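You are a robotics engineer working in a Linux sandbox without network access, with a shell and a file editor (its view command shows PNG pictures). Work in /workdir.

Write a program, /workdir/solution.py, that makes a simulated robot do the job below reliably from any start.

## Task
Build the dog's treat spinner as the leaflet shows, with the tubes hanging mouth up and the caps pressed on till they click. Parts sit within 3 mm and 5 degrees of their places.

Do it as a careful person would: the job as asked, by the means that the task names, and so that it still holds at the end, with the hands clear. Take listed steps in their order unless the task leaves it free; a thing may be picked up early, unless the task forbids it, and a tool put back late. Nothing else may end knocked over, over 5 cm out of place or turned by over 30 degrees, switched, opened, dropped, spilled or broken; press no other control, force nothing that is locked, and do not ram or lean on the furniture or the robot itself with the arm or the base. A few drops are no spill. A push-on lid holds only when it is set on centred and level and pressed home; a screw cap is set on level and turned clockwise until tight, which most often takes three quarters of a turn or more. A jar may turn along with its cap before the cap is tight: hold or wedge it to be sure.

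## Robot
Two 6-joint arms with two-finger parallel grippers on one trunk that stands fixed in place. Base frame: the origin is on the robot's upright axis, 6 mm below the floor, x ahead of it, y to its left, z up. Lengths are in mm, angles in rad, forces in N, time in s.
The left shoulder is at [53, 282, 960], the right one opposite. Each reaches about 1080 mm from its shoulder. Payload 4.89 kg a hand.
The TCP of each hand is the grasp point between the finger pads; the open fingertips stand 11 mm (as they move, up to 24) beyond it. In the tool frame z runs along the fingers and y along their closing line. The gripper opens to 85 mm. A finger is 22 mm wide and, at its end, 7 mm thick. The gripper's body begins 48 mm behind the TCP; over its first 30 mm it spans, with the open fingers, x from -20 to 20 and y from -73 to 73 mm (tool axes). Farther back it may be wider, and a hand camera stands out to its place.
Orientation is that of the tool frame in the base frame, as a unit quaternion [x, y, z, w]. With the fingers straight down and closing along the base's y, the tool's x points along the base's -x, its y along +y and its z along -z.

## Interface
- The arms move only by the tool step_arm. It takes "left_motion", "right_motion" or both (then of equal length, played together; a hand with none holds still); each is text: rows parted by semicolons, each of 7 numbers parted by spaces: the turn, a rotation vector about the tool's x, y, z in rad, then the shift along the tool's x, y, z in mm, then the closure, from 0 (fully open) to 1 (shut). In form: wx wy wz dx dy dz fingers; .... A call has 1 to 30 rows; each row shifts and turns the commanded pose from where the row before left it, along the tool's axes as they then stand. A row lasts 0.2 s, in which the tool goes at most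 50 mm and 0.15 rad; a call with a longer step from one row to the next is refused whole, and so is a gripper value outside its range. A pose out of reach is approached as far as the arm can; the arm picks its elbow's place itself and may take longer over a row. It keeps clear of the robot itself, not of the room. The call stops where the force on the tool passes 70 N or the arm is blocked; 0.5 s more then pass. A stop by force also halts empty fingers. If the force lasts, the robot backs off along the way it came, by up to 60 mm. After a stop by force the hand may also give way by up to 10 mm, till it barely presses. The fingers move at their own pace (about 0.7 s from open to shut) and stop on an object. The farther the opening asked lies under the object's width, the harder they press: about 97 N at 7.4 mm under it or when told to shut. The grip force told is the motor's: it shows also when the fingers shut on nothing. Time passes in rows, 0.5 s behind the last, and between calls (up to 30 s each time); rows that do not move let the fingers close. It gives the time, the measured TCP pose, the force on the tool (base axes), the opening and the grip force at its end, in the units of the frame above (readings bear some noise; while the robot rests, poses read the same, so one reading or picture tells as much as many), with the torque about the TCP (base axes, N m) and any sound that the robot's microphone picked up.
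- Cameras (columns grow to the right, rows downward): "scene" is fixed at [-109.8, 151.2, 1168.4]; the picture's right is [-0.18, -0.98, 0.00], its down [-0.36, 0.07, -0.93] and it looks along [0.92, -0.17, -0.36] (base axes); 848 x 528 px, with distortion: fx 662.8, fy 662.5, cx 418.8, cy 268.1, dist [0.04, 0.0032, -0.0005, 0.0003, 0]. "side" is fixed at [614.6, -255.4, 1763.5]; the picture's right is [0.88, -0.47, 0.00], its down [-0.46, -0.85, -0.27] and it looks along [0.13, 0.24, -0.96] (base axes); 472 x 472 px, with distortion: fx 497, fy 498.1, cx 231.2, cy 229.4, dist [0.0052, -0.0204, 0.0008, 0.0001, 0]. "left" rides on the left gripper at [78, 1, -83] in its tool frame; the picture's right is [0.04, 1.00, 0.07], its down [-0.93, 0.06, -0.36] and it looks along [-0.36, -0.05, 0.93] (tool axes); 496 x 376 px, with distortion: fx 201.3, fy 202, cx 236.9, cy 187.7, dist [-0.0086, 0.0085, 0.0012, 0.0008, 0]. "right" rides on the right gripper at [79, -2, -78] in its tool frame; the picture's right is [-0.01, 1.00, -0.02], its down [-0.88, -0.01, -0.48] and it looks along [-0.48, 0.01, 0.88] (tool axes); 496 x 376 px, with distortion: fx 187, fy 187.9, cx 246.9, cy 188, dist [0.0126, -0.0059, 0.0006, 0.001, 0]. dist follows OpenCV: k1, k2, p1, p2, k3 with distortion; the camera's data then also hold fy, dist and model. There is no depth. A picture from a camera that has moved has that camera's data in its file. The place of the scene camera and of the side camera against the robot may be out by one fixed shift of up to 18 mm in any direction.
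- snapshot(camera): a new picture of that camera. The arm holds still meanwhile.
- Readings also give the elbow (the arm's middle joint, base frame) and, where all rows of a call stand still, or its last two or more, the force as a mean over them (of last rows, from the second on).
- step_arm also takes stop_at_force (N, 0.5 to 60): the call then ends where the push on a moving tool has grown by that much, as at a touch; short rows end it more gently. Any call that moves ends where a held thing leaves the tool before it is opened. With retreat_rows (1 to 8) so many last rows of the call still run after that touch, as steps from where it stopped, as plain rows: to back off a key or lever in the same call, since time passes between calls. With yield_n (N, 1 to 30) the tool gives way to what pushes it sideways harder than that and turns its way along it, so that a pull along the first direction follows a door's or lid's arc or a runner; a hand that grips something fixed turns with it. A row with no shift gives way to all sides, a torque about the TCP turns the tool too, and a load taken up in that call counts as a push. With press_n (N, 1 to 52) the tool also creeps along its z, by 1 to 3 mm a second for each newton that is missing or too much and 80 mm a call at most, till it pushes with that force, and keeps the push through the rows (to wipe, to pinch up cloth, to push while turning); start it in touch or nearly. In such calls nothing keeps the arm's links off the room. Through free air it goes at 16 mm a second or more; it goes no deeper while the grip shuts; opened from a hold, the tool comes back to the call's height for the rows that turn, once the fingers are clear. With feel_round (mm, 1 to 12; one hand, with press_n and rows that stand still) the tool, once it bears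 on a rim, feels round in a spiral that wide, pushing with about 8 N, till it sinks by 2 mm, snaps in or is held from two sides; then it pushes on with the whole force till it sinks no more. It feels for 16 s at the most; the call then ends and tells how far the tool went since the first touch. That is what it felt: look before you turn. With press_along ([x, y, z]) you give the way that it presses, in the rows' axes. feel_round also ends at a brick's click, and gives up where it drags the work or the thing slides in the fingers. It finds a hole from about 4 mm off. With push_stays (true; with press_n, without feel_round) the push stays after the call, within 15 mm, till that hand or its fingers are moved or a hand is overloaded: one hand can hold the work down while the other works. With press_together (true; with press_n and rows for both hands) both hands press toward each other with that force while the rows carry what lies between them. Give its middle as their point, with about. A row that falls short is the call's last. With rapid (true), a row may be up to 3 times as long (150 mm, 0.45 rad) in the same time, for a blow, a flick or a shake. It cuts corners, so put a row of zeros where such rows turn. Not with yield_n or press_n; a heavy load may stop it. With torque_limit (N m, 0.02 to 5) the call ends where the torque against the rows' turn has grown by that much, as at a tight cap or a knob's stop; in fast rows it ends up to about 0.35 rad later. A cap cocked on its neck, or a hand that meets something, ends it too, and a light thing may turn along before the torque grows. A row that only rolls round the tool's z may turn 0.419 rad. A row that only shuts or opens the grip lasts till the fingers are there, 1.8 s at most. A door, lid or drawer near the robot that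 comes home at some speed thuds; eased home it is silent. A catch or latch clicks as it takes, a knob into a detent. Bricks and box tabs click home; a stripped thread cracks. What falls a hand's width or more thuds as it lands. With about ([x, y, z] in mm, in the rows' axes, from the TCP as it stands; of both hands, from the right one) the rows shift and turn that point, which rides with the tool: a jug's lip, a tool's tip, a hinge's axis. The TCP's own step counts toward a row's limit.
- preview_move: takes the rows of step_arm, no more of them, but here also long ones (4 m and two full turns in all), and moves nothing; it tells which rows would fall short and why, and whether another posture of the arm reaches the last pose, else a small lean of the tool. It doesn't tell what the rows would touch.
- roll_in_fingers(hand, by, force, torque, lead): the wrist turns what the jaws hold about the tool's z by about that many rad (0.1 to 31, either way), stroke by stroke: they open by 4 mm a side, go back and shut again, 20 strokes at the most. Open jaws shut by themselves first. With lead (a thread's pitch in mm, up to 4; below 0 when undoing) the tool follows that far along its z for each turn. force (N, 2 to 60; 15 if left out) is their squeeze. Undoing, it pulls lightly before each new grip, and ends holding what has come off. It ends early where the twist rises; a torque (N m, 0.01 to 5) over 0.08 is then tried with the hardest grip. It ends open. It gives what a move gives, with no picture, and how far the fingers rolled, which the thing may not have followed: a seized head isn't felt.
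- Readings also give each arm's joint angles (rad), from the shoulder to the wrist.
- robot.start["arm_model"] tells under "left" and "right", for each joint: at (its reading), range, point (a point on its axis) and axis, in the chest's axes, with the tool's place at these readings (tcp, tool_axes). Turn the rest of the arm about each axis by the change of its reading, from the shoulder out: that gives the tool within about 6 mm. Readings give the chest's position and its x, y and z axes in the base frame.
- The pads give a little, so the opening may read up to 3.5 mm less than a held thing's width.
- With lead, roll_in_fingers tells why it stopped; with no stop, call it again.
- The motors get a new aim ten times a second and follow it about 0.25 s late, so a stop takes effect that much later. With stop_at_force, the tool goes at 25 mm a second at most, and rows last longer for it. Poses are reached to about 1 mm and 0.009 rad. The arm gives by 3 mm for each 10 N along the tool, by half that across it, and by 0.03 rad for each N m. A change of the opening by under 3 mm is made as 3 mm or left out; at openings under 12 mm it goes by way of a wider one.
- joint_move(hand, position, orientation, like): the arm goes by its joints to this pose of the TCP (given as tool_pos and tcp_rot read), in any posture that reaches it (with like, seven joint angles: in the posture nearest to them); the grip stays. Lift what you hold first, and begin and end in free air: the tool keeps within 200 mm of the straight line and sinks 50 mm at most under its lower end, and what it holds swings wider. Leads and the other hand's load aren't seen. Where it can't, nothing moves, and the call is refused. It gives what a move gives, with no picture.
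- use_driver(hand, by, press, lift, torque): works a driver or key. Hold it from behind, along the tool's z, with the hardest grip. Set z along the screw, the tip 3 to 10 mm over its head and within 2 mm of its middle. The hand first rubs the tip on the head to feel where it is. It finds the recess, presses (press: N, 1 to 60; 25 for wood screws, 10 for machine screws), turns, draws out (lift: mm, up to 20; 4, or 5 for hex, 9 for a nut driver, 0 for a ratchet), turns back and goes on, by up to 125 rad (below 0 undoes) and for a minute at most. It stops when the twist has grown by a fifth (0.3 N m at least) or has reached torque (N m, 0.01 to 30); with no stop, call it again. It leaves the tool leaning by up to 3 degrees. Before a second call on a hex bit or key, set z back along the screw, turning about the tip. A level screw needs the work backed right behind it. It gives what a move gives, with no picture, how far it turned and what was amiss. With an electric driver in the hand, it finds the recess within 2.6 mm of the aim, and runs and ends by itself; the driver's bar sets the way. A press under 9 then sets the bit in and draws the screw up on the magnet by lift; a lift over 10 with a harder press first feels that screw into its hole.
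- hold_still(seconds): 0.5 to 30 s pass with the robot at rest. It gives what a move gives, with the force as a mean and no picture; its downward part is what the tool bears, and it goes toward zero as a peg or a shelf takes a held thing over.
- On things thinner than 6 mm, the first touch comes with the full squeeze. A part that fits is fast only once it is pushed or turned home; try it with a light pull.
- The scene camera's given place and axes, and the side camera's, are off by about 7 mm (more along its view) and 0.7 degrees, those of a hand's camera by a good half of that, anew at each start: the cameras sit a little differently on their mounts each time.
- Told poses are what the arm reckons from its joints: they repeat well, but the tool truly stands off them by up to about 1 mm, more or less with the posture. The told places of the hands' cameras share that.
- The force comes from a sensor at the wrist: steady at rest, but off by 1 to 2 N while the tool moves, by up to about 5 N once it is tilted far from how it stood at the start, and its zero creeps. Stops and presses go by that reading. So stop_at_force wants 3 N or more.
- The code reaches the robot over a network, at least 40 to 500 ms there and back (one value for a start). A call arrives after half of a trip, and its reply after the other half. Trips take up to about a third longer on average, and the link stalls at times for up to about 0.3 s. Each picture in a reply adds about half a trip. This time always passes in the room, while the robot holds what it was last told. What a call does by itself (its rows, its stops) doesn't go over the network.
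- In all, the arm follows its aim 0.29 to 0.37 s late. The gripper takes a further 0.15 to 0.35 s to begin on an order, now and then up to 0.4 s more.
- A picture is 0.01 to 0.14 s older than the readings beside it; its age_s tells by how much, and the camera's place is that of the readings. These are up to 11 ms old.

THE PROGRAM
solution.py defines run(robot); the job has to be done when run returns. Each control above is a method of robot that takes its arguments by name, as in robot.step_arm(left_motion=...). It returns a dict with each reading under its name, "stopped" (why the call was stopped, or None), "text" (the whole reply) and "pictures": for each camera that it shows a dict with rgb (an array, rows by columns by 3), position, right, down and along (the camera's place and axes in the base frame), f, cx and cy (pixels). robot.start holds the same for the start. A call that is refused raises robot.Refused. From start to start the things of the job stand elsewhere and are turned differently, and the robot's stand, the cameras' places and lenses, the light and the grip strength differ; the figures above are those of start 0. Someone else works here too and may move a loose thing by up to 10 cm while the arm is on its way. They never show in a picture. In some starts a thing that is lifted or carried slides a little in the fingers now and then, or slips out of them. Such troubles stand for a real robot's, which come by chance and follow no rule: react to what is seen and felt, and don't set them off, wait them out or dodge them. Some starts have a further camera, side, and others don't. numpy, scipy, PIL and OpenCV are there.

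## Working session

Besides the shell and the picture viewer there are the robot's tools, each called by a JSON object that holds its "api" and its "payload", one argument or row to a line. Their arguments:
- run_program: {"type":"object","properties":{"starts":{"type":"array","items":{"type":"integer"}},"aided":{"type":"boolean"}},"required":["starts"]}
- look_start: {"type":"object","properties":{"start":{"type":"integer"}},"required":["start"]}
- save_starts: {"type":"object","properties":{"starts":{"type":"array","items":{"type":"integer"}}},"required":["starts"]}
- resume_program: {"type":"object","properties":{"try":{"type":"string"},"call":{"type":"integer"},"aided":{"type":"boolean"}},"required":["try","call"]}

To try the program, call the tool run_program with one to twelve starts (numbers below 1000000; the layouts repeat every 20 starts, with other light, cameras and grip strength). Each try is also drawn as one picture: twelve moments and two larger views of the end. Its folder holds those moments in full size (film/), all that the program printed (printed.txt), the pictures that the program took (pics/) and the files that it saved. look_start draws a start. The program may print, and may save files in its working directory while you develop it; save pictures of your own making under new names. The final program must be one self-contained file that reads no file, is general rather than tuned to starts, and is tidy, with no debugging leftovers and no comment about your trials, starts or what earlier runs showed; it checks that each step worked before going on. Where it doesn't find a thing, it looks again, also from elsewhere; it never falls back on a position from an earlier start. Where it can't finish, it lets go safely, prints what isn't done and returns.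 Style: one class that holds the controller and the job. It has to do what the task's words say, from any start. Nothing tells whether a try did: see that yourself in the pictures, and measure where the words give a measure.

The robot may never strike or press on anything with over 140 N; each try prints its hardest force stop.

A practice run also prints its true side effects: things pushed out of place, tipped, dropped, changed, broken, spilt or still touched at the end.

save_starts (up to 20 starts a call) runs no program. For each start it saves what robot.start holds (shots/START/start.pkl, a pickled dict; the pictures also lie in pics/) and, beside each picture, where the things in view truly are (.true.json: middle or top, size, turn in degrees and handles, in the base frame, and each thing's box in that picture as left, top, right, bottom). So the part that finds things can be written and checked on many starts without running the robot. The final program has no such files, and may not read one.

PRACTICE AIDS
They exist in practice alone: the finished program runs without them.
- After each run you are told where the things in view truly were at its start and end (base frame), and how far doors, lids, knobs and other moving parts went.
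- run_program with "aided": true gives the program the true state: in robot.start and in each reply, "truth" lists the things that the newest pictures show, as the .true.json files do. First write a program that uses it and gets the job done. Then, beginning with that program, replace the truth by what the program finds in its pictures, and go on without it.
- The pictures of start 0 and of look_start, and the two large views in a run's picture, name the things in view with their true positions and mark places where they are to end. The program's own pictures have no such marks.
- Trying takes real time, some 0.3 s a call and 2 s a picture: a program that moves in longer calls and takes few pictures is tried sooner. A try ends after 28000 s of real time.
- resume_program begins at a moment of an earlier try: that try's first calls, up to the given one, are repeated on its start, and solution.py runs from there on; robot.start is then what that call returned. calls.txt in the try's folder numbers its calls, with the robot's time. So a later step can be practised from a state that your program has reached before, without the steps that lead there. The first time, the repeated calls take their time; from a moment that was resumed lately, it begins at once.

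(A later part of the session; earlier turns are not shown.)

```bash
cd /workdir && cat dev/c_ctl.py dev/d_see.py
```

```text
class Setback(Exception):
    """A step did not go as planned."""


class TreatSpinner:
    """The controller of both arms and the job that they do."""

    def __init__(self, robot):
        self.robot = robot
        self.readings = robot.start
        self.aim = {hand: self.tool(hand) for hand in HANDS}
        self.aim_known = {hand: False for hand in HANDS}
        self.closure = {hand: 0.0 for hand in HANDS}
        self.camera_fix = {hand: np.eye(4) for hand in HANDS}
        self.neutral = {hand: np.ones(3) for hand in HANDS}
        self.scale = 1.0
        self.table = 740.0
        self.leaflet = None
        self.base = None
        self.order = None
        self.loose = []
        self.clutter = []
        self.fitted = {}
        self.held = None

    # ------------------------------------------------------------------------ moving

    def tool(self, hand):
        rotation = Rotation.from_quat(self.readings[f"{hand}_tcp_rot"]).as_matrix()
        return make_pose(self.readings[f"{hand}_tool_pos"], rotation)

    def opening(self, hand):
        return self.readings[f"{hand}_grip_width"]

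    def force(self, hand):
        return np.array(self.readings[f"{hand}_contact_force"])

    def play(self, hand, poses, **options):
        """Leads the hand through poses, a row each, and tells why it stopped early, if it did."""
        for first in range(0, len(poses), 30):
            rows = []
            for pose in poses[first:first + 30]:
                step = inverse(self.aim[hand]) @ pose
                row = [*turn_vector(step[:3, :3]), *step[:3, 3], self.closure[hand]]
                rows.append(" ".join(f"{value:.6f}" for value in row))
                self.aim[hand] = pose
            self.readings = self.robot.step_arm(**{f"{hand}_motion": "; ".join(rows)}, **options)
            if self.readings["stopped"]:
                break
        disturbed = bool(self.readings["stopped"]) or "press_n" in options
        miss = inverse(self.aim[hand]) @ self.tool(hand)
        share = 0.5 if self.aim_known[hand] and not disturbed and norm(miss[:3, 3]) < 2 else 1.0
        self.aim[hand] = self.aim[hand] @ make_pose(share * miss[:3, 3], turn(share * turn_vector(miss[:3, :3])))
        self.aim_known[hand] = not disturbed
        return self.readings["stopped"]

    def glide(self, hand, goal, stride=45.0, **options):
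        """Moves straight to a pose."""
        return self.play(hand, between(self.aim[hand], goal, stride), **options)

    def set_opening(self, hand, opening):
        """Asks for an opening; the fingers go there with the next move."""
        self.closure[hand] = float(np.clip(1 - opening / FULL_OPENING, 0, 1))

    def furniture(self):
        """The table, the leaflet, the stands in line with it and the counter beyond the table's end."""
        frame = self.leaflet
        return [block(frame, (-410, -490, -90), (1600, 500, 0)),
                block(sheet_of(frame), (-214, -10, -150), (214, SHEET_HEIGHT + 4, 3)),
                block(frame, (205, -100, 0), (1500, 110, 272)),
                block(frame, (-2200, -195, -700), (-400, 700, 345)),
                block(frame, (-2200, -160, 0), (-750, 700, 600))]

    def obstacles(self, skip=None):
        parts = [part for part in self.loose + self.assembly() if part is not skip]
        return self.furniture() + self.clutter + [body for part in parts for body in solids_of(part, self.scale)]

    def clearance(self, hand, poses, spheres, bodies):
        """For each tool pose, the arm's least distance from the solids and the other arm."""
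        centres, radii = arm_spheres(hand, np.asarray(poses), spheres)
        least = np.full(len(centres), 60.0)
        low, high = centres.min((0, 1)), centres.max((0, 1))
        for body in bodies:
            middle = body.pose[:3, 3]
            if norm(middle - np.clip(middle, low, high)) < norm(body.half) + 120:
                least = np.minimum(least, (distance_to(body, centres) - radii).min(1))
        outline = np.array([(0, 0, -20, 60), (0, 0, -90, 78), (88, 0, -98, 30), (0, 0, -170, 55), (0, 0, -245, 65)])
        other, other_radii = arm_spheres(OTHER[hand], self.tool(OTHER[hand])[None], outline)
        thick = radii > 10
        apart = norm(centres[:, thick, None] - other[0]) - radii[thick, None] - other_radii
        return np.minimum(least, apart.min((1, 2)) - 15)

    def load_spheres(self, hand):
        """The spheres of the hand as it is, or is about to be, with what it holds."""
        spheres = hand_spheres(self.opening(hand))
        if self.held and self.held.hand == hand:
            return np.vstack([spheres, part_spheres(self.held.part.kind, self.held.in_tool, self.scale)])
        asked = FULL_OPENING * (1 - self.closure[hand])
        return spheres if abs(asked - self.opening(hand)) < 3 else np.vstack([spheres, hand_spheres(asked)])

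    def route(self, hand, goal):
        """The rows of a free way to a pose: straight if possible, else up, across and down."""
        start, spheres, bodies = self.aim[hand], self.load_spheres(hand), self.obstacles()
        at_start, at_goal = self.clearance(hand, [start, goal], spheres, bodies)
        back = -self.leaflet[:3, 1]
        detours = sorted(product((0, 35, 70, 110, 160, 220), (0, 70, 160, 280)), key=sum)
        for margin, detour, long_way in product((22, 10), [None] + detours, (False, True)):
            if detour is None:
                legs = [(start, goal, long_way)]
            else:
                level = max(start[2, 3], goal[2, 3]) + detour[0]
                up, down = (shifted(pose, (level - pose[2, 3]) * Z) for pose in (start, goal))
                out, home = shifted(up, detour[1] * back), shifted(down, detour[1] * back)
                up, down = (shifted(pose, min(level - pose[2, 3], 70) * Z) for pose in (start, goal))
                corners = [start, up, out, home, down, goal] if detour[1] else [start, out, home, goal]
                legs = [(a, b, long_way and a is out) for a, b in zip(corners, corners[1:])]
            legs = [leg for leg in legs if leg[2] or sum(pose_gap(*leg[:2])) > 1e-3] or legs[:1]
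            way = np.array([start] + [pose for a, b, long in legs for pose in between(a, b, 20, long)])
            arm = posture(hand, way)
            if arm.strain.max() > max(1.0, arm.strain[0], arm.strain[-1]) + 0.04 or \
                    np.abs(np.diff(arm.roll)).max() > 0.6:
                continue
            eased = np.minimum(at_start + 0.1 * norm(way[:, :3, 3] - start[:3, 3]),
                               at_goal + 0.1 * norm(way[:, :3, 3] - goal[:3, 3])) - 3
            if np.all(self.clearance(hand, way, spheres, bodies) >= np.minimum(margin, eased)):
                return [pose for a, b, long in legs for pose in between(a, b, 45, long) + [b]][:-1]
        raise Setback(f"no free way for the {hand} hand")

    def travel(self, hand, goal):
        """Goes to a pose through free air."""
        stopped = self.play(hand, self.route(hand, goal))
        distance, angle = pose_gap(self.tool(hand), goal)
        if stopped or distance > 8 or angle > 4 * DEG:
            raise Setback(f"the {hand} hand fell short by {distance:.0f} mm ({stopped})")

    def travel_to_best(self, hand, poses, costs, margin):
        """Goes to the cheapest of the poses that is in reach and has this much room."""
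        poses = np.array(poses)
        strain = posture(hand, poses).strain
        ranked = [i for i in np.argsort(np.array(costs) + 0.3 * strain) if strain[i] < 0.9]
        spheres, bodies, failures = self.load_spheres(hand), self.obstacles(), 0
        for first in range(0, len(ranked), 40):
            batch = poses[ranked[first:first + 40]]
            for pose in batch[self.clearance(hand, batch, spheres, bodies) >= margin][:2]:
                try:
                    return self.travel(hand, pose)
                except Setback:
                    failures += 1
                    if failures > 4:
                        raise
        raise Setback(f"no room for the {hand} hand")

    def park(self, hand):
        """Takes the hand out of the other's way."""
        spots = [np.array([x, SIDE[hand] * y, self.table + z])
                 for x, y, z in product((330, 400, 470), (250, 330, 400, 470), (340, 420))]
        if min(norm(self.tool(hand)[:3, 3] - spot) for spot in spots) > 6:
            costs = [norm(spot - (400, SIDE[hand] * 470, self.table + 340)) / 100 for spot in spots]
            self.travel_to_best(hand, [make_pose(spot, DOWN) for spot in spots], costs, 45)

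    def face(self, hand, target, distance, twist=0.0, swing=(0, 0, 0)):
        """Points the hand's camera at a target, as near to the given distance and attitude as it can."""
        poses, costs = [], []
        for more_twist, lean_x, lean_y in product(np.arange(-90, 91, 30) * DEG, np.arange(-30, 31, 15) * DEG,
                                                  np.arange(-45, 16, 15) * DEG):
            rotation = hand_rotation(twist + more_twist, np.add(swing, (lean_x, lean_y, 0)))
            for farther in (0, 35, 80, 140):
                poses.append(make_pose(target - rotation @ (CAMERA_PLACE + (distance + farther) * FREE_RAY), rotation))
                costs.append(0.5 * abs(more_twist) + np.hypot(lean_x, lean_y) + farther / 160)
        self.travel_to_best(hand, poses, costs, 25)

    # ------------------------------------------------------------------------ seeing

    def look(self, hand):
        """A new picture from a hand's camera."""
        return self.prepare(hand, self.robot.snapshot(camera=hand)["pictures"][hand])

    def prepare(self, hand, picture):
        view = make_view(hand, picture, self.camera_fix[hand])
        arms = [arm_spheres(h, self.tool(h)[None], hand_spheres(self.opening(h))) for h in HANDS]
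        centres, radii = np.vstack([arm[0][0] for arm in arms]), np.hstack([arm[1] for arm in arms])
        apart = norm(centres - view.pose[:3, 3]) > radii + 34
        mask_robot(view, centres[apart], radii[apart])
        table = None if self.leaflet is None else self.work_area(0, 15).reshape(-1, 3)
        neutral = neutral_colour(view, table)
        if neutral is not None:
            self.neutral[hand] = neutral
        find_colours(view, self.neutral[hand])
        return view

    def work_area(self, height, step):
        """A grid at a height over the part of the table that lies in front of the stands."""
        return grid_over(shifted(self.leaflet, height * Z), (-400, -485), (900, -60), step)

    def find_base(self, views):
        """The empty base, roughly, wherever it lies ahead of the robot."""
        grid = grid_over(make_pose((self.table + SIZE["base"][2]) * Z), (300, -700), (1300, 700), 5)
        fill = filled(views, "wood", grid)
        fits = [fit_edges(views, [make_part("base", shifted(pose, -SIZE["base"] * Z / 2))], 1.0,
                          (9, 9, 7), (0, 0, 2), grow=0.04, fixes=self.camera_fix)
                for pose in find_rectangles(fill, grid, SIZE["base"][:2], 3, 0.2)]
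        best = max(fits, key=lambda fit: fit.support, default=None)
        return best if best and best.support > 0.4 else None

    def find_leaflet(self, views):
        """The leaflet, which stands somewhere behind the base and faces the robot."""
        foot = np.array([*self.base.pose[:2, 3], self.table])
        frames = [make_pose(foot, turn(yaw * DEG * Z)) for yaw in range(-150, -29, 6)]
        poses = [make_pose(spot, frame[:3, :3]) for frame in frames
                 for spot in grid_over(frame, (-400, 120), (200, 440), 12).reshape(-1, 3)]
        scores = match_leaflet(views, poses, 22)
        leaflet, match = max((refine_leaflet(views, poses[i], 4) for i in np.argsort(-scores)[:3]),
                             key=lambda found: found[1])
        return leaflet if match > 0.5 else None

    def survey(self):
        """Finds the base and the leaflet from high above the table."""
        for x, y, lean in ((610, 0, 20), (520, 0, 12), (680, -110, 25), (680, 90, 25)):
            for hand in sorted(HANDS, key=lambda name: -y * SIDE[name]):
                high = shifted(self.aim[hand], max(1075 - self.aim[hand][2, 3], 0) * Z)
                goal = make_pose((x, y + 170 * SIDE[hand], 1075), hand_rotation(0, -lean * DEG * Y))
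                self.play(hand, between(self.aim[hand], high) + between(high, goal))
            views = [self.look(hand) for hand in HANDS]
            found = self.find_base(views)
            if found:
                self.take_base(found)
                self.leaflet = self.find_leaflet(views)
                if self.leaflet is not None:
                    return
        raise Setback("the base and the leaflet were not found")

    def take_base(self, fit):
        self.base, self.scale = make_part("base", fit.pose), fit.scale
        self.table = fit.pose[2, 3] - SIZE["base"][2] * fit.scale / 2

    def circle_base(self, hand):
        """Pictures of the base from many sides."""
        side, views = SIDE[hand], []
        for distance, twist, swing in ((290, 0, (-35, 0)), (170, -90, (-40, 0)), (230, -75, (0, -10)),
                                       (200, 0, (0, -35)), (210, 0, (0, 0)), (220, 80, (0, -10))):
            self.face(hand, self.base.pose[:3, 3] + 16 * Z, distance, side * twist * DEG,
                      DEG * np.array([side * swing[0], swing[1], 0]))
            views.append(self.look(hand))
        return views

    def look_over_table(self, hand, aside=0.0):
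        """Pictures of the hand's half of the table."""
        views = []
        for spot in {"left": ((-230, -290), (20, -330)), "right": ((600, -290), (360, -300))}[hand]:
            self.face(hand, carry(self.leaflet, (spot[0] + aside, spot[1] - aside, 0)), 340)
            views.append(self.look(hand))
        return views
```

```bash
cd /workdir && cat dev/off.py dev/t4.py dev/sheet.py dev/geo.py; cat dev/collect_tail.py
```

```text
import sys,pickle,time;sys.path.insert(0,'/workdir/dev');sys.path.insert(0,'/workdir')
from core import *
from sheet import sheet
np.set_printoptions(precision=2,suppress=True,linewidth=200)
def mk(L):
    return TreatSpinner(Record(start=L[0]['readings']))
def vw(s,l):
    s.readings=l['readings'];return s.prepare(l['hand'],l['pic'])
def yaw(T): return np.degrees(np.arctan2(T[1,0],T[0,0]))
def draw(view,parts,scale,k=2,blockers=(),masked=True):
    im=cv2.resize((view.rgb[:,:,::-1]*(.6+.4*view.free[...,None])*255).astype(np.uint8),None,fx=k,fy=k,interpolation=cv2.INTER_CUBIC)
    for p in parts:
        t=trace_edges(view,p,scale,list(blockers)+[b for q in parts if q is not p for b in solids_of(q,scale)],3,masked)
        if not t: continue
        f=(t.rating*np.exp(-.5*(t.places/.7)**2)).max(1)
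        for q,g in zip(project(view,t.points),f): cv2.circle(im,tuple(np.round((q+.5)*k-.5).astype(int)),1,(255,255,0) if g>.4 else (255,0,255),-1)
    return im
from off import *
for r in ('006_start0','006_start3'):
    L=pickle.load(open(f'/workdir/runs/{r}/log.pkl','rb'));s=mk(L);t=time.time()
    V=[vw(s,l) for l in L if l['tag']=='survey'];print('views',time.time()-t)
    f=s.find_base(V);print(f.pose[:3,3],yaw(f.pose),f.scale*310,f.support,np.array(f.supports),time.time()-t);s.take_base(f)
    s.leaflet=s.find_leaflet(V);print(s.leaflet[:3,3],yaw(s.leaflet),refine_leaflet(V,s.leaflet,4)[1],[read_order(v,s.leaflet) for v in V],time.time()-t)
    V=[vw(s,l) for l in L if l['tag']=='calib']
    if not V: continue
    for it in range(2):
        f=fit_edges(V,[s.base],s.scale,(5,5,5),(0,0,1),grow=.02,fixes=s.camera_fix);s.take_base(f);s.camera_fix=f.fixes
        for v in V: v.pose=v.told@f.fixes[v.camera]
        print(f.pose[:3,3],yaw(f.pose),f.scale*310,f.support,np.array(f.supports),time.time()-t,[(x[:3,3],turn_vector(x[:3,:3])/DEG) for x in f.fixes.values()])
    print('top',s.table+33*s.scale,[l['readings'][l['hand']+'_tool_pos'][2]-23.6 for l in L if l['tag']=='touch'])
    for v in V:
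        g=fit_edges([v],[s.base],s.scale,(2,2,2),(0,0,1));print(g.pose[:3,3]-f.pose[:3,3],round(yaw(g.pose)-yaw(f.pose),2),round(g.support,2),read_order(v,s.leaflet))
    sheet([draw(v,[s.base],s.scale) for v in V[1:5]],'/tmp/s.png',2,.75)
import sys,cv2,numpy as np,pickle
def sheet(ims,out,cols=3,sc=1):
    h=max(i.shape[0] for i in ims);w=max(i.shape[1] for i in ims)
    ims=[cv2.copyMakeBorder(i,0,h-i.shape[0],0,w-i.shape[1],0) for i in ims]
    while len(ims)%cols: ims.append(np.zeros_like(ims[0]))
    im=np.vstack([np.hstack(ims[i:i+cols]) for i in range(0,len(ims),cols)])
    cv2.imwrite(out,cv2.resize(im,None,fx=sc,fy=sc,interpolation=cv2.INTER_CUBIC if sc>1 else cv2.INTER_AREA))
if __name__=='__main__':
    P=pickle.load(open(sys.argv[1],'rb'));ims=[]
    for i in eval(sys.argv[2]):
        t,c,r=P[i];im=r['pictures'][c]['rgb'][:,:,::-1].copy();cv2.putText(im,f'{i} {t}',(5,15),0,.5,(0,0,255),1);ims.append(im)
    sheet(ims,'/tmp/s.png',int(sys.argv[3]),float(sys.argv[4]))
import pickle,cv2,sys,numpy as np,json,glob
sys.path.insert(0,'dev');from sheet import sheet
def proj(p,X):
    Y=(X-p['position'])@np.array([p['right'],p['down'],p['along']]).T
    z=np.maximum(Y[...,2],1);x=Y[...,0]/z;y=Y[...,1]/z;k1,k2,p1,p2,k3=p['dist'];r=np.minimum(x*x+y*y,4);g=1+k1*r+k2*r*r
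    return np.stack([(x*g+2*p1*x*y+p2*(r+2*x*x))*p['f']+p['cx'],(y*g+p1*(r+2*y*y)+2*p2*x*y)*p['fy']+p['cy']],-1)
def truth(s):
    T={}
    for k in (s%20,s%20+20):
      for f in glob.glob(f'/workdir/shots/{k}/pics/*.true.json'):
        for t in json.load(open(f))['things']: T[(t['name'],tuple(t['centre']))]=t
    return list(T.values())
def leaf(s):
    L=[t for t in truth(s) if t['name']=='leaflet' and t['yaw']<0]
    if not L: return None
    a=np.radians(L[0]['yaw']);c=np.array(L[0]['centre']);c[2]=L[0]['foot_top_z'][0]
    return c,np.array([[np.cos(a),-np.sin(a),0],[np.sin(a),np.cos(a),0],[0,0,1]])
if __name__=='__main__':
    ims=[]
    for s in (0,21,13,15,16,17,18,39):
        c,R=leaf(s);p=pickle.load(open(f'shots/{s}/start.pkl','rb'))['pictures']['side']
        gx,gy=np.meshgrid(np.arange(-600,800,2.),np.arange(200,-600,-2.))
        im=cv2.remap(p['rgb'][:,:,::-1],proj(p,c+np.stack([gx,gy,0*gx],-1)@R.T).astype(np.float32),None,cv2.INTER_LINEAR)
        for x in range(0,700,50):
            for y in range(0,400,50): cv2.circle(im,(x,y),3 if (x,y)==(300,100) else 1,(255,255,0),-1)
        ims.append(im)
    sheet(ims[:6],'/tmp/s.png',2)
    for s in range(20):
        if leaf(s):
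            c,R=leaf(s);f=lambda n:np.round([R.T@(np.array(t['centre'])-c) for t in truth(s) if t['name']==n])[:,:2].astype(int).tolist() if any(t['name']==n for t in truth(s)) else ''
            print(s,f('spinner base'),f('leaflet'),f('kitchen scale'),f('forked post'))
    ims=[]
    for s in (16,36):
        c,R=leaf(s);p=pickle.load(open(f'shots/{s}/start.pkl','rb'))['pictures']['scene'];ims.append(p['rgb'][:330,:600,::-1])
    sheet(ims,'/tmp/s2.png',2,1.4)
    def assembly(self): return []
    def shot(self,h,tag):
        r=self.robot.snapshot(camera=h)
        self.log.append(dict(tag=tag,hand=h,pic=r['pictures'][h],readings={k:v for k,v in self.readings.items() if k not in('pictures','text','truth')},truth=r['truth']))
        for t in r['truth']:
            self.T[(t['name'],round(t['centre'][0]/20),round(t['centre'][1]/20))]=t
def run(robot):
    s=TreatSpinner(robot);s.log=[];s.T={}
    try:
        for h in HANDS: s.shot(h,'start')
        for h in HANDS:
            p=s.tool(h);p[2,3]=max(p[2,3],1075)
            s.glide(h,p);s.glide(h,make_pose((610,SIDE[h]*170,1075),hand_rotation(0,-20*DEG*Y)))
        for h in HANDS: s.shot(h,'survey')
        L=[t for t in s.T.values() if t['name']=='leaflet' and t['yaw']<0];L=max(L,key=lambda t:t['centre'][1])
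        s.table=L['foot_top_z'][0];s.leaflet=make_pose((*L['centre'][:2],s.table),turn(L['yaw']*DEG*Z))
        s.clutter=[block(s.leaflet,(-400,-480,0),(250,0,35)),block(s.leaflet,(200,-480,0),(900,0,90))]
        b=[t for t in s.T.values() if t['name']=='spinner base'][0];c=np.array(b['centre'])+16*Z
        for h in HANDS:
            s.park(OTHER[h]);sd=SIDE[h]
            for u,v in ([(-230,-290),(-60,-340)] if h=='left' else [(600,-290),(400,-300)]):
                s.face(h,carry(s.leaflet,(u,v,0)),340);s.shot(h,'table')
            for d,tw,sw in ((290,0,(-35*sd,0)),(170,-90*sd,(-40*sd,0)),(230,-75*sd,(0,-10)),(200,0,(0,-35)),(200,0,(0,0)),(220,80*sd,(0,-10)),(170,90*sd,(-40*sd,0))):
                s.face(h,c,d,tw*DEG,np.array([*sw,0])*DEG);s.shot(h,'calib')
            s.set_opening(h,0)
            p=c+turn(b['yaw']*DEG*Z)@np.array([0,35,0.])*(-1 if b['yaw']<0 else 1)
            ps=[make_pose(p+50*Z,hand_rotation(0,-a*DEG*Y)) for a in(0,15,30)]
            s.travel_to_best(h,ps,[0,1,2],-100)
            s.glide(h,shifted(s.aim[h],-40*Z),2,stop_at_force=4);s.shot(h,'touch')
            s.set_opening(h,0);s.glide(h,shifted(s.aim[h],60*Z));s.set_opening(h,86)
    finally:
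        pickle.dump(s.log,open('log.pkl','wb'))
```

View /workdir/start0/pics/000_scene.png

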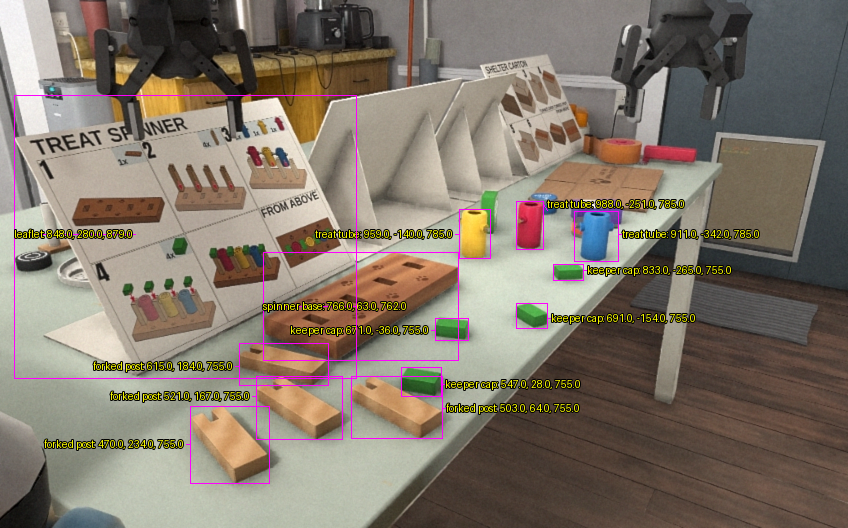

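```bash
cd /workdir && ls runs/005_start18 runs/005_start18/film runs/006_start0 && cat runs/005_start18/printed.txt | cut -c1-400 | head -40; python3 -c "
import json;print(json.dumps(json.load(open('shots/1/pics/000_scene.true.json')))[:1500])"; cat runs/006_start3/printed.txt | tail
```

```text
runs/005_start18:
calls.txt
film
film.png
pics
pics.pkl
printed.txt
solution.py

runs/005_start18/film:
00_0s.png
01_11s.png
02_48s.png
03_65s.png
04_81s.png
05_113s.png
06_138s.png
07_166s.png
08_196s.png
09_219s.png
10_277s.png
11_289s.png

runs/006_start0:
calls.txt
film
film.png
log.pkl
pics
printed.txt
solution.py
pre 2.9 [655.8, 313.7, 920.9] err [ 0.5 -0.5 -0.1] [0.001 0.002 0.   ] F [0.8, -1.2, -0.1] T [0.13, 0.11, -0.06] w 55.2 0.0  
pre 4.9 [655.1, 313.8, 841.2] err [-0.2 -0.4  0.2] [0.002 0.002 0.002] F [1.0, -1.6, 0.3] T [0.15, 0.1, -0.09] w 55.2 0.1  
pre 6.6 [655.7, 313.7, 801.5] err [ 0.4 -0.5  0.5] [ 0.003  0.002 -0.   ] F [1.4, -1.2, 0.2] T [0.12, 0.16, -0.04] w 55.2 0.2  
at 8.8 [655.7, 314.0, 771.0] err [ 0.4 -0.2  0. ] [0.001 0.002 0.001] F [0.5, -1.3, -0.1] T [0.13, 0.09, -0.08] w 55.2 0.0  
grip0.55 10.5 [655.8, 314.0, 771.1] err [ 0.5 -0.2  0.1] [0.001 0.002 0.001] F [0.8, -1.8, -0.2] T [0.2, 0.15, -0.1] w 38.4 0.0  
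grip0.60 12.3 [655.9, 314.0, 771.2] err [ 0.6 -0.2  0.2] [0.001 0.002 0.   ] F [0.7, -1.5, 0.3] T [0.18, 0.11, -0.09] w 37.6 19.4  
grip0.65 13.5 [655.9, 314.0, 771.2] err [ 0.6 -0.2  0.2] [ 0.001 -0.     0.001] F [0.5, -1.6, 0.0] T [0.17, 0.08, -0.1] w 37.6 18.9  
grip0.70 14.6 [655.8, 313.9, 771.2] err [ 0.5 -0.3  0.2] [ 0.001 -0.     0.001] F [0.6, -1.8, -0.2] T [0.19, 0.11, -0.1] w 37.6 19.5  
grip0.80 15.8 [655.9, 313.9, 771.2] err [ 0.6 -0.3  0.2] [ 0.001 -0.     0.001] F [0.6, -1.6, -0.3] T [0.18, 0.13, -0.09] w 37.6 19.3  
grip1.00 17.0 [655.9, 314.0, 771.2] err [ 0.6 -0.2  0.2] [ 0.001 -0.     0.001] F [0.7, -1.5, -0.4] T [0.17, 0.11, -0.09] w 37.6 19.4  
 18.9 [655.4, 313.8, 971.5] err [ 0.1 -0.4  0.5] [ 0.001 -0.     0.001] F [1.0, -1.8, -0.9] T [0.18, 0.15, -0.11] w 37.6 19.2  
above 23.1 [818.6, -106.1, 920.0] err [-0.8 -0.1  1.1] [ 0.003 -0.002  0.004] F [-2.2, 0.5, 0.5] T [0.08, -0.21, 0.22] w 37.6 19.1  
above 24.8 [819.0, -106.2, 884.7] err [-0.4 -0.2  0.8] [ 0.001 -0.001  0.002] F [-1.2, 0.6, 1.2] T [0.18, -0.12, 0.13] w 37.6 19.3  
[ 821.234 -121.068  781.   ] [{'name': 'spinner base', 'centre': [806.0, 3.0, 764.0], 'size': [323.0, 136.0, 34.0], 'yaw': -83.0, 'tilt': 0, 'foot_top_z': [747.0, 781.0]}] {'name': 'forked post', 'centre': [821.0, -123.0, 841.0], 'size': [19.0, 38.0, 115.0], 'yaw': -83.0, 'tilt': 2, 'foot_top_z': [783.0, 899.0]}
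in 27.7 [819.3, -106.1, 881.5] err [-0.1 -0.1  9.6] [-0.003 -0.002  0.001] F [-1.6, -0.2, 1.7] T [0.2, -0.22, 0.21] w 37.6 19.0 ['stopped in row 7 (left hand): TOUCH'] 
feel 48.5 [818.4, -103.8, 856.0] err [ -0.9   2.3 -25.5] [-0.038 -0.011 -0.001] F [-1.4, -0.2, 2.4] T [0.1, -0.11, 0.18] w 37.6 19.0 ['the left tool went since the first touch: [-0.7, 1.9, -25.3]', 'stopped in row 6 (left hand): it sank and bears again, or is held from two sides; the commanded pose is now the measured one'] ['the left tool went since the first touch']
{'name': 'forked post', 'centre': [821.0, -120.0, 818.0], 'size': [19.0, 38.0, 115.0], 'yaw': -83.0, 'tilt': 1, 'foot_top_z': [761.0, 876.0]}
in 51.3 [818.7, -104.2, 854.5] err [ 0.3 -0.4 28.5] [-0.007  0.     0.001] F [-1.9, -0.9, 1.0] T [0.08, -0.18, 0.23] w 37.6 18.8 ['stopped in row 7 (left hand): TOUCH'] 
{'name': 'forked post', 'centre': [821.0, -120.0, 819.0], 'size': [19.0, 38.0, 115.0], 'yaw': -83.0, 'tilt': 1, 'foot_top_z': [761.0, 876.0]}
press 55.4 [819.2, -103.2, 803.3] err [  0.5   1.  -51.2] [-0.013  0.    -0.004] F [-4.3, -1.8, 25.6] T [-0.18, 0.17, 0.17] w 37.6 19.0  
{'name': 'forked post', 'centre': [822.0, -121.0, 818.0], 'size': [19.0, 38.0, 115.0], 'yaw': -84.0, 'tilt': 0, 'foot_top_z': [761.0, 875.0]}
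open 58.0 [819.4, -102.9, 802.5] err [ 0.2  0.3 -0.8] [-0.001  0.001 -0.001] F [-1.9, -0.4, 1.4] T [0.23, -0.2, 0.24] w 59.6 0.0  
 59.4 [818.9, -104.7, 867.3] err [ -0.3  -1.5 -16. ] [ 0.019  0.004 -0.001] F [-1.3, 0.1, 0.5] T [0.07, -0.16, 0.14] w 59.6 0.0  
{'name': 'forked post', 'centre': [822.0, -121.0, 818.0], 'size': [19.0, 38.0, 115.0], 'yaw': -84.0, 'tilt': 0, 'foot_top_z': [761.0, 875.0]}
pre 64.9 [672.7, 249.3, 912.8] err [-2.6 -2.6 -8.2] [0.022 0.003 0.008] F [0.8, -1.2, 0.5] T [0.14, 0.04, -0.13] w 55.5 0.0  
pre 66.8 [673.3, 250.2, 832.8] err [-2.  -1.7 -8.2] [0.019 0.003 0.007] F [0.8, -0.7, 0.6] T [0.08, 0.04, -0.08] w 55.5 0.1  
pre 68.5 [673.0, 251.5, 793.2] err [-2.3 -0.4 -7.8] [0.02  0.003 0.009] F [0.2, -2.1, 1.0] T [0.26, -0.06, -0.17] w 55.5 0.0  
at 70.8 [673.6, 251.9, 769.6] err [-1.7 -0.  -1.4] [0.02  0.001 0.007] F [0.4, -1.3, 1.6] T [0.13, -0.02, -0.11] w 56.0 0.3 ['stopped in row 6 (left hand): TOUCH'] 
grip 73.9 [674.2, 251.7, 771.8] err [ 0.6 -0.2  2.2] [-0.005 -0.008  0.   ] F [2.7, -1.6, 4.8] T [-0.07, 0.05, -0.07] w 37.6 20.0  
 75.9 [672.8, 252.0, 969.7] err [-0.8  0.1  0.1] [-0.001 -0.002  0.001] F [0.9, -1.2, -0.7] T [0.14, 0.09, -0.13] w 37.6 19.7  
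above 80.8 [807.3, -23.8, 917.5] err [-1.9 -1.1  0.2] [-0.001 -0.001 -0.001] F [-1.8, 0.3, 0.5] T [0.13, -0.18, 0.19] w 37.6 19.1  
above 82.6 [807.3, -23.3, 882.1] err [-1.9 -0.6 -0.2] [ 0.001  0.001 -0.001] F [-1.4, -0.6, 0.6] T [0.2, -0.15, 0.16] w 37.6 19.6  
[811.082 -38.389 781.   ] [{'name': 'spinner base', 'centre': [806.0, 3.0, 764.0], 'size': [323.0, 136.0, 34.0], 'yaw': -83.0, 'tilt': 0, 'foot_top_z': [747.0, 781.0]}] {'name': 'forked post', 'centre': [810.0, -38.0, 843.0], 'size': [19.0, 38.0, 115.0], 'yaw': -83.0, 'tilt': 1, 'foot_top_z': [785.0, 900.0]}
in 85.7 [808.4, -23.7, 870.3] err [-0.8 -1.   0. ] [ 0.002 -0.001 -0.   ] F [-1.8, 0.4, 0.8] T [0.15, -0.19, 0.2] w 37.6 20.5  
feel 104.6 [810.5, -25.3, 853.9] err [  1.3  -2.6 -16.4] [ 0.001  0.003 -0.002] F [-3.5, 11.2, 7.9] T [0.15, -0.04, 0.16] w 37.6 19.8 ['the left tool went since the first touch: [1.7, -1.6, -3.4]'] ['the left tool went since the first touch']
{'name': 'forked post', 'centre': [812.0, -39.0, 818.0], 'size': [19.0, 38.0, 115.0], 'yaw': -83.0, 'tilt': 2, 'foot_top_z': [761.0, 876.0]}
in 109.2 [810.3, -29.2, 827.6] err [-0.2 -3.9  3.7] [-0.013 -0.008  0.   ] F [-1.8, 0.1, 16.0] T [0.03, -0.07, 0.18] w 37.6 19.7  
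{'name': 'forked post', 'centre': [812.0, -39.0, 818.0], 'size': [19.0, 38.0, 115.0], 'yaw': -83.0, 'tilt': 1, 'foot_top_z': [761.0, 876.0]}
press 113.3 [810.2, -29.4, 803.9] err [ -0.3  -4.1 -20. ] [-0.027 -0.009 -0.003] F [-5.3, 0.5, 40.3] T [-0.19, 0.25, 0.21] w 37.6 20.2  
{'name': 'forked post', 'centre': [811.0, -38.0, 818.0], 'size': [19.0, 38.0, 115.0], 'yaw': -83.0, 'tilt': 0, 'foot_top_z': [761.0, 875.0]}
{"time_s": 0.0, "things": [{"name": "spinner base", "centre": [721.0, 86.0, 756.0], "size": [302.0, 127.0, 32.0], "yaw": 12.0, "tilt": 0, "foot_top_z": [740.0, 772.0], "box": [218, 302, 466, 390]}, {"name": "forked post", "centre": [627.0, 248.0, 749.0], "size": [18.0, 35.0, 107.0], "yaw": -1.0, "tilt": 90, "foot_top_z": [740.0, 758.0], "box": [239, 381, 329, 437]}, {"name": "forked post", "centre": [627.0, 346.0, 749.0], "size": [18.0, 35.0, 107.0], "yaw": 48.0, "tilt": 90, "foot_top_z": [740.0, 758.0], "box": [131, 422, 259, 464]}, {"name": "forked post", "centre": [768.0, 205.0, 749.0], "size": [18.0, 35.0, 107.0], "yaw": 5.0, "tilt": 90, "foot_top_z": [740.0, 758.0], "box": [200, 344, 281, 385]}, {"name": "forked post", "centre": [774.0, 348.0, 749.0], "size": [18.0, 35.0, 107.0], "yaw": -12.0, "tilt": 90, "foot_top_z": [740.0, 758.0], "box": [91, 374, 155, 432]}, {"name": "treat tube", "centre": [822.0, -90.0, 780.0], "size": [75.0, 45.0, 80.0], "yaw": 23.0, "tilt": 0, "foot_top_z": [740.0, 820.0], "box": [358, 257, 403, 312]}, {"name": "treat tube", "centre": [667.0, -259.0, 780.0], "size": [75.0, 45.0, 80.0], "yaw": 174.0, "tilt": 0, "foot_top_z": [740.0, 820.0], "box": [505, 252, 545, 307]}, {"name": "treat tube", "centre": [866.0, -263.0, 780.0], "size": [75.0, 45.0, 80.0], "yaw": 95.0, "tilt": 0, "foot_top_z": [740.0, 820.0], "box": [417, 237, 445, 286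]}, {"name": "keeper cap", "centre": [581.0, -112.0, 749.0], "size": [24.0, 42.0, 18.0], "yaw": 130.0, "tilt": 0, "f
Traceback (most recent call last):
  File "solution.py", line 383, in run
    L=[t for t in s.T.values() if t['name']=='leaflet' and t['yaw']<0];L=max(L,key=lambda t:t['centre'][1])
                                                                         ~~~^^^^^^^^^^^^^^^^^^^^^^^^^^^^^^^
ValueError: max() iterable argument is empty
```

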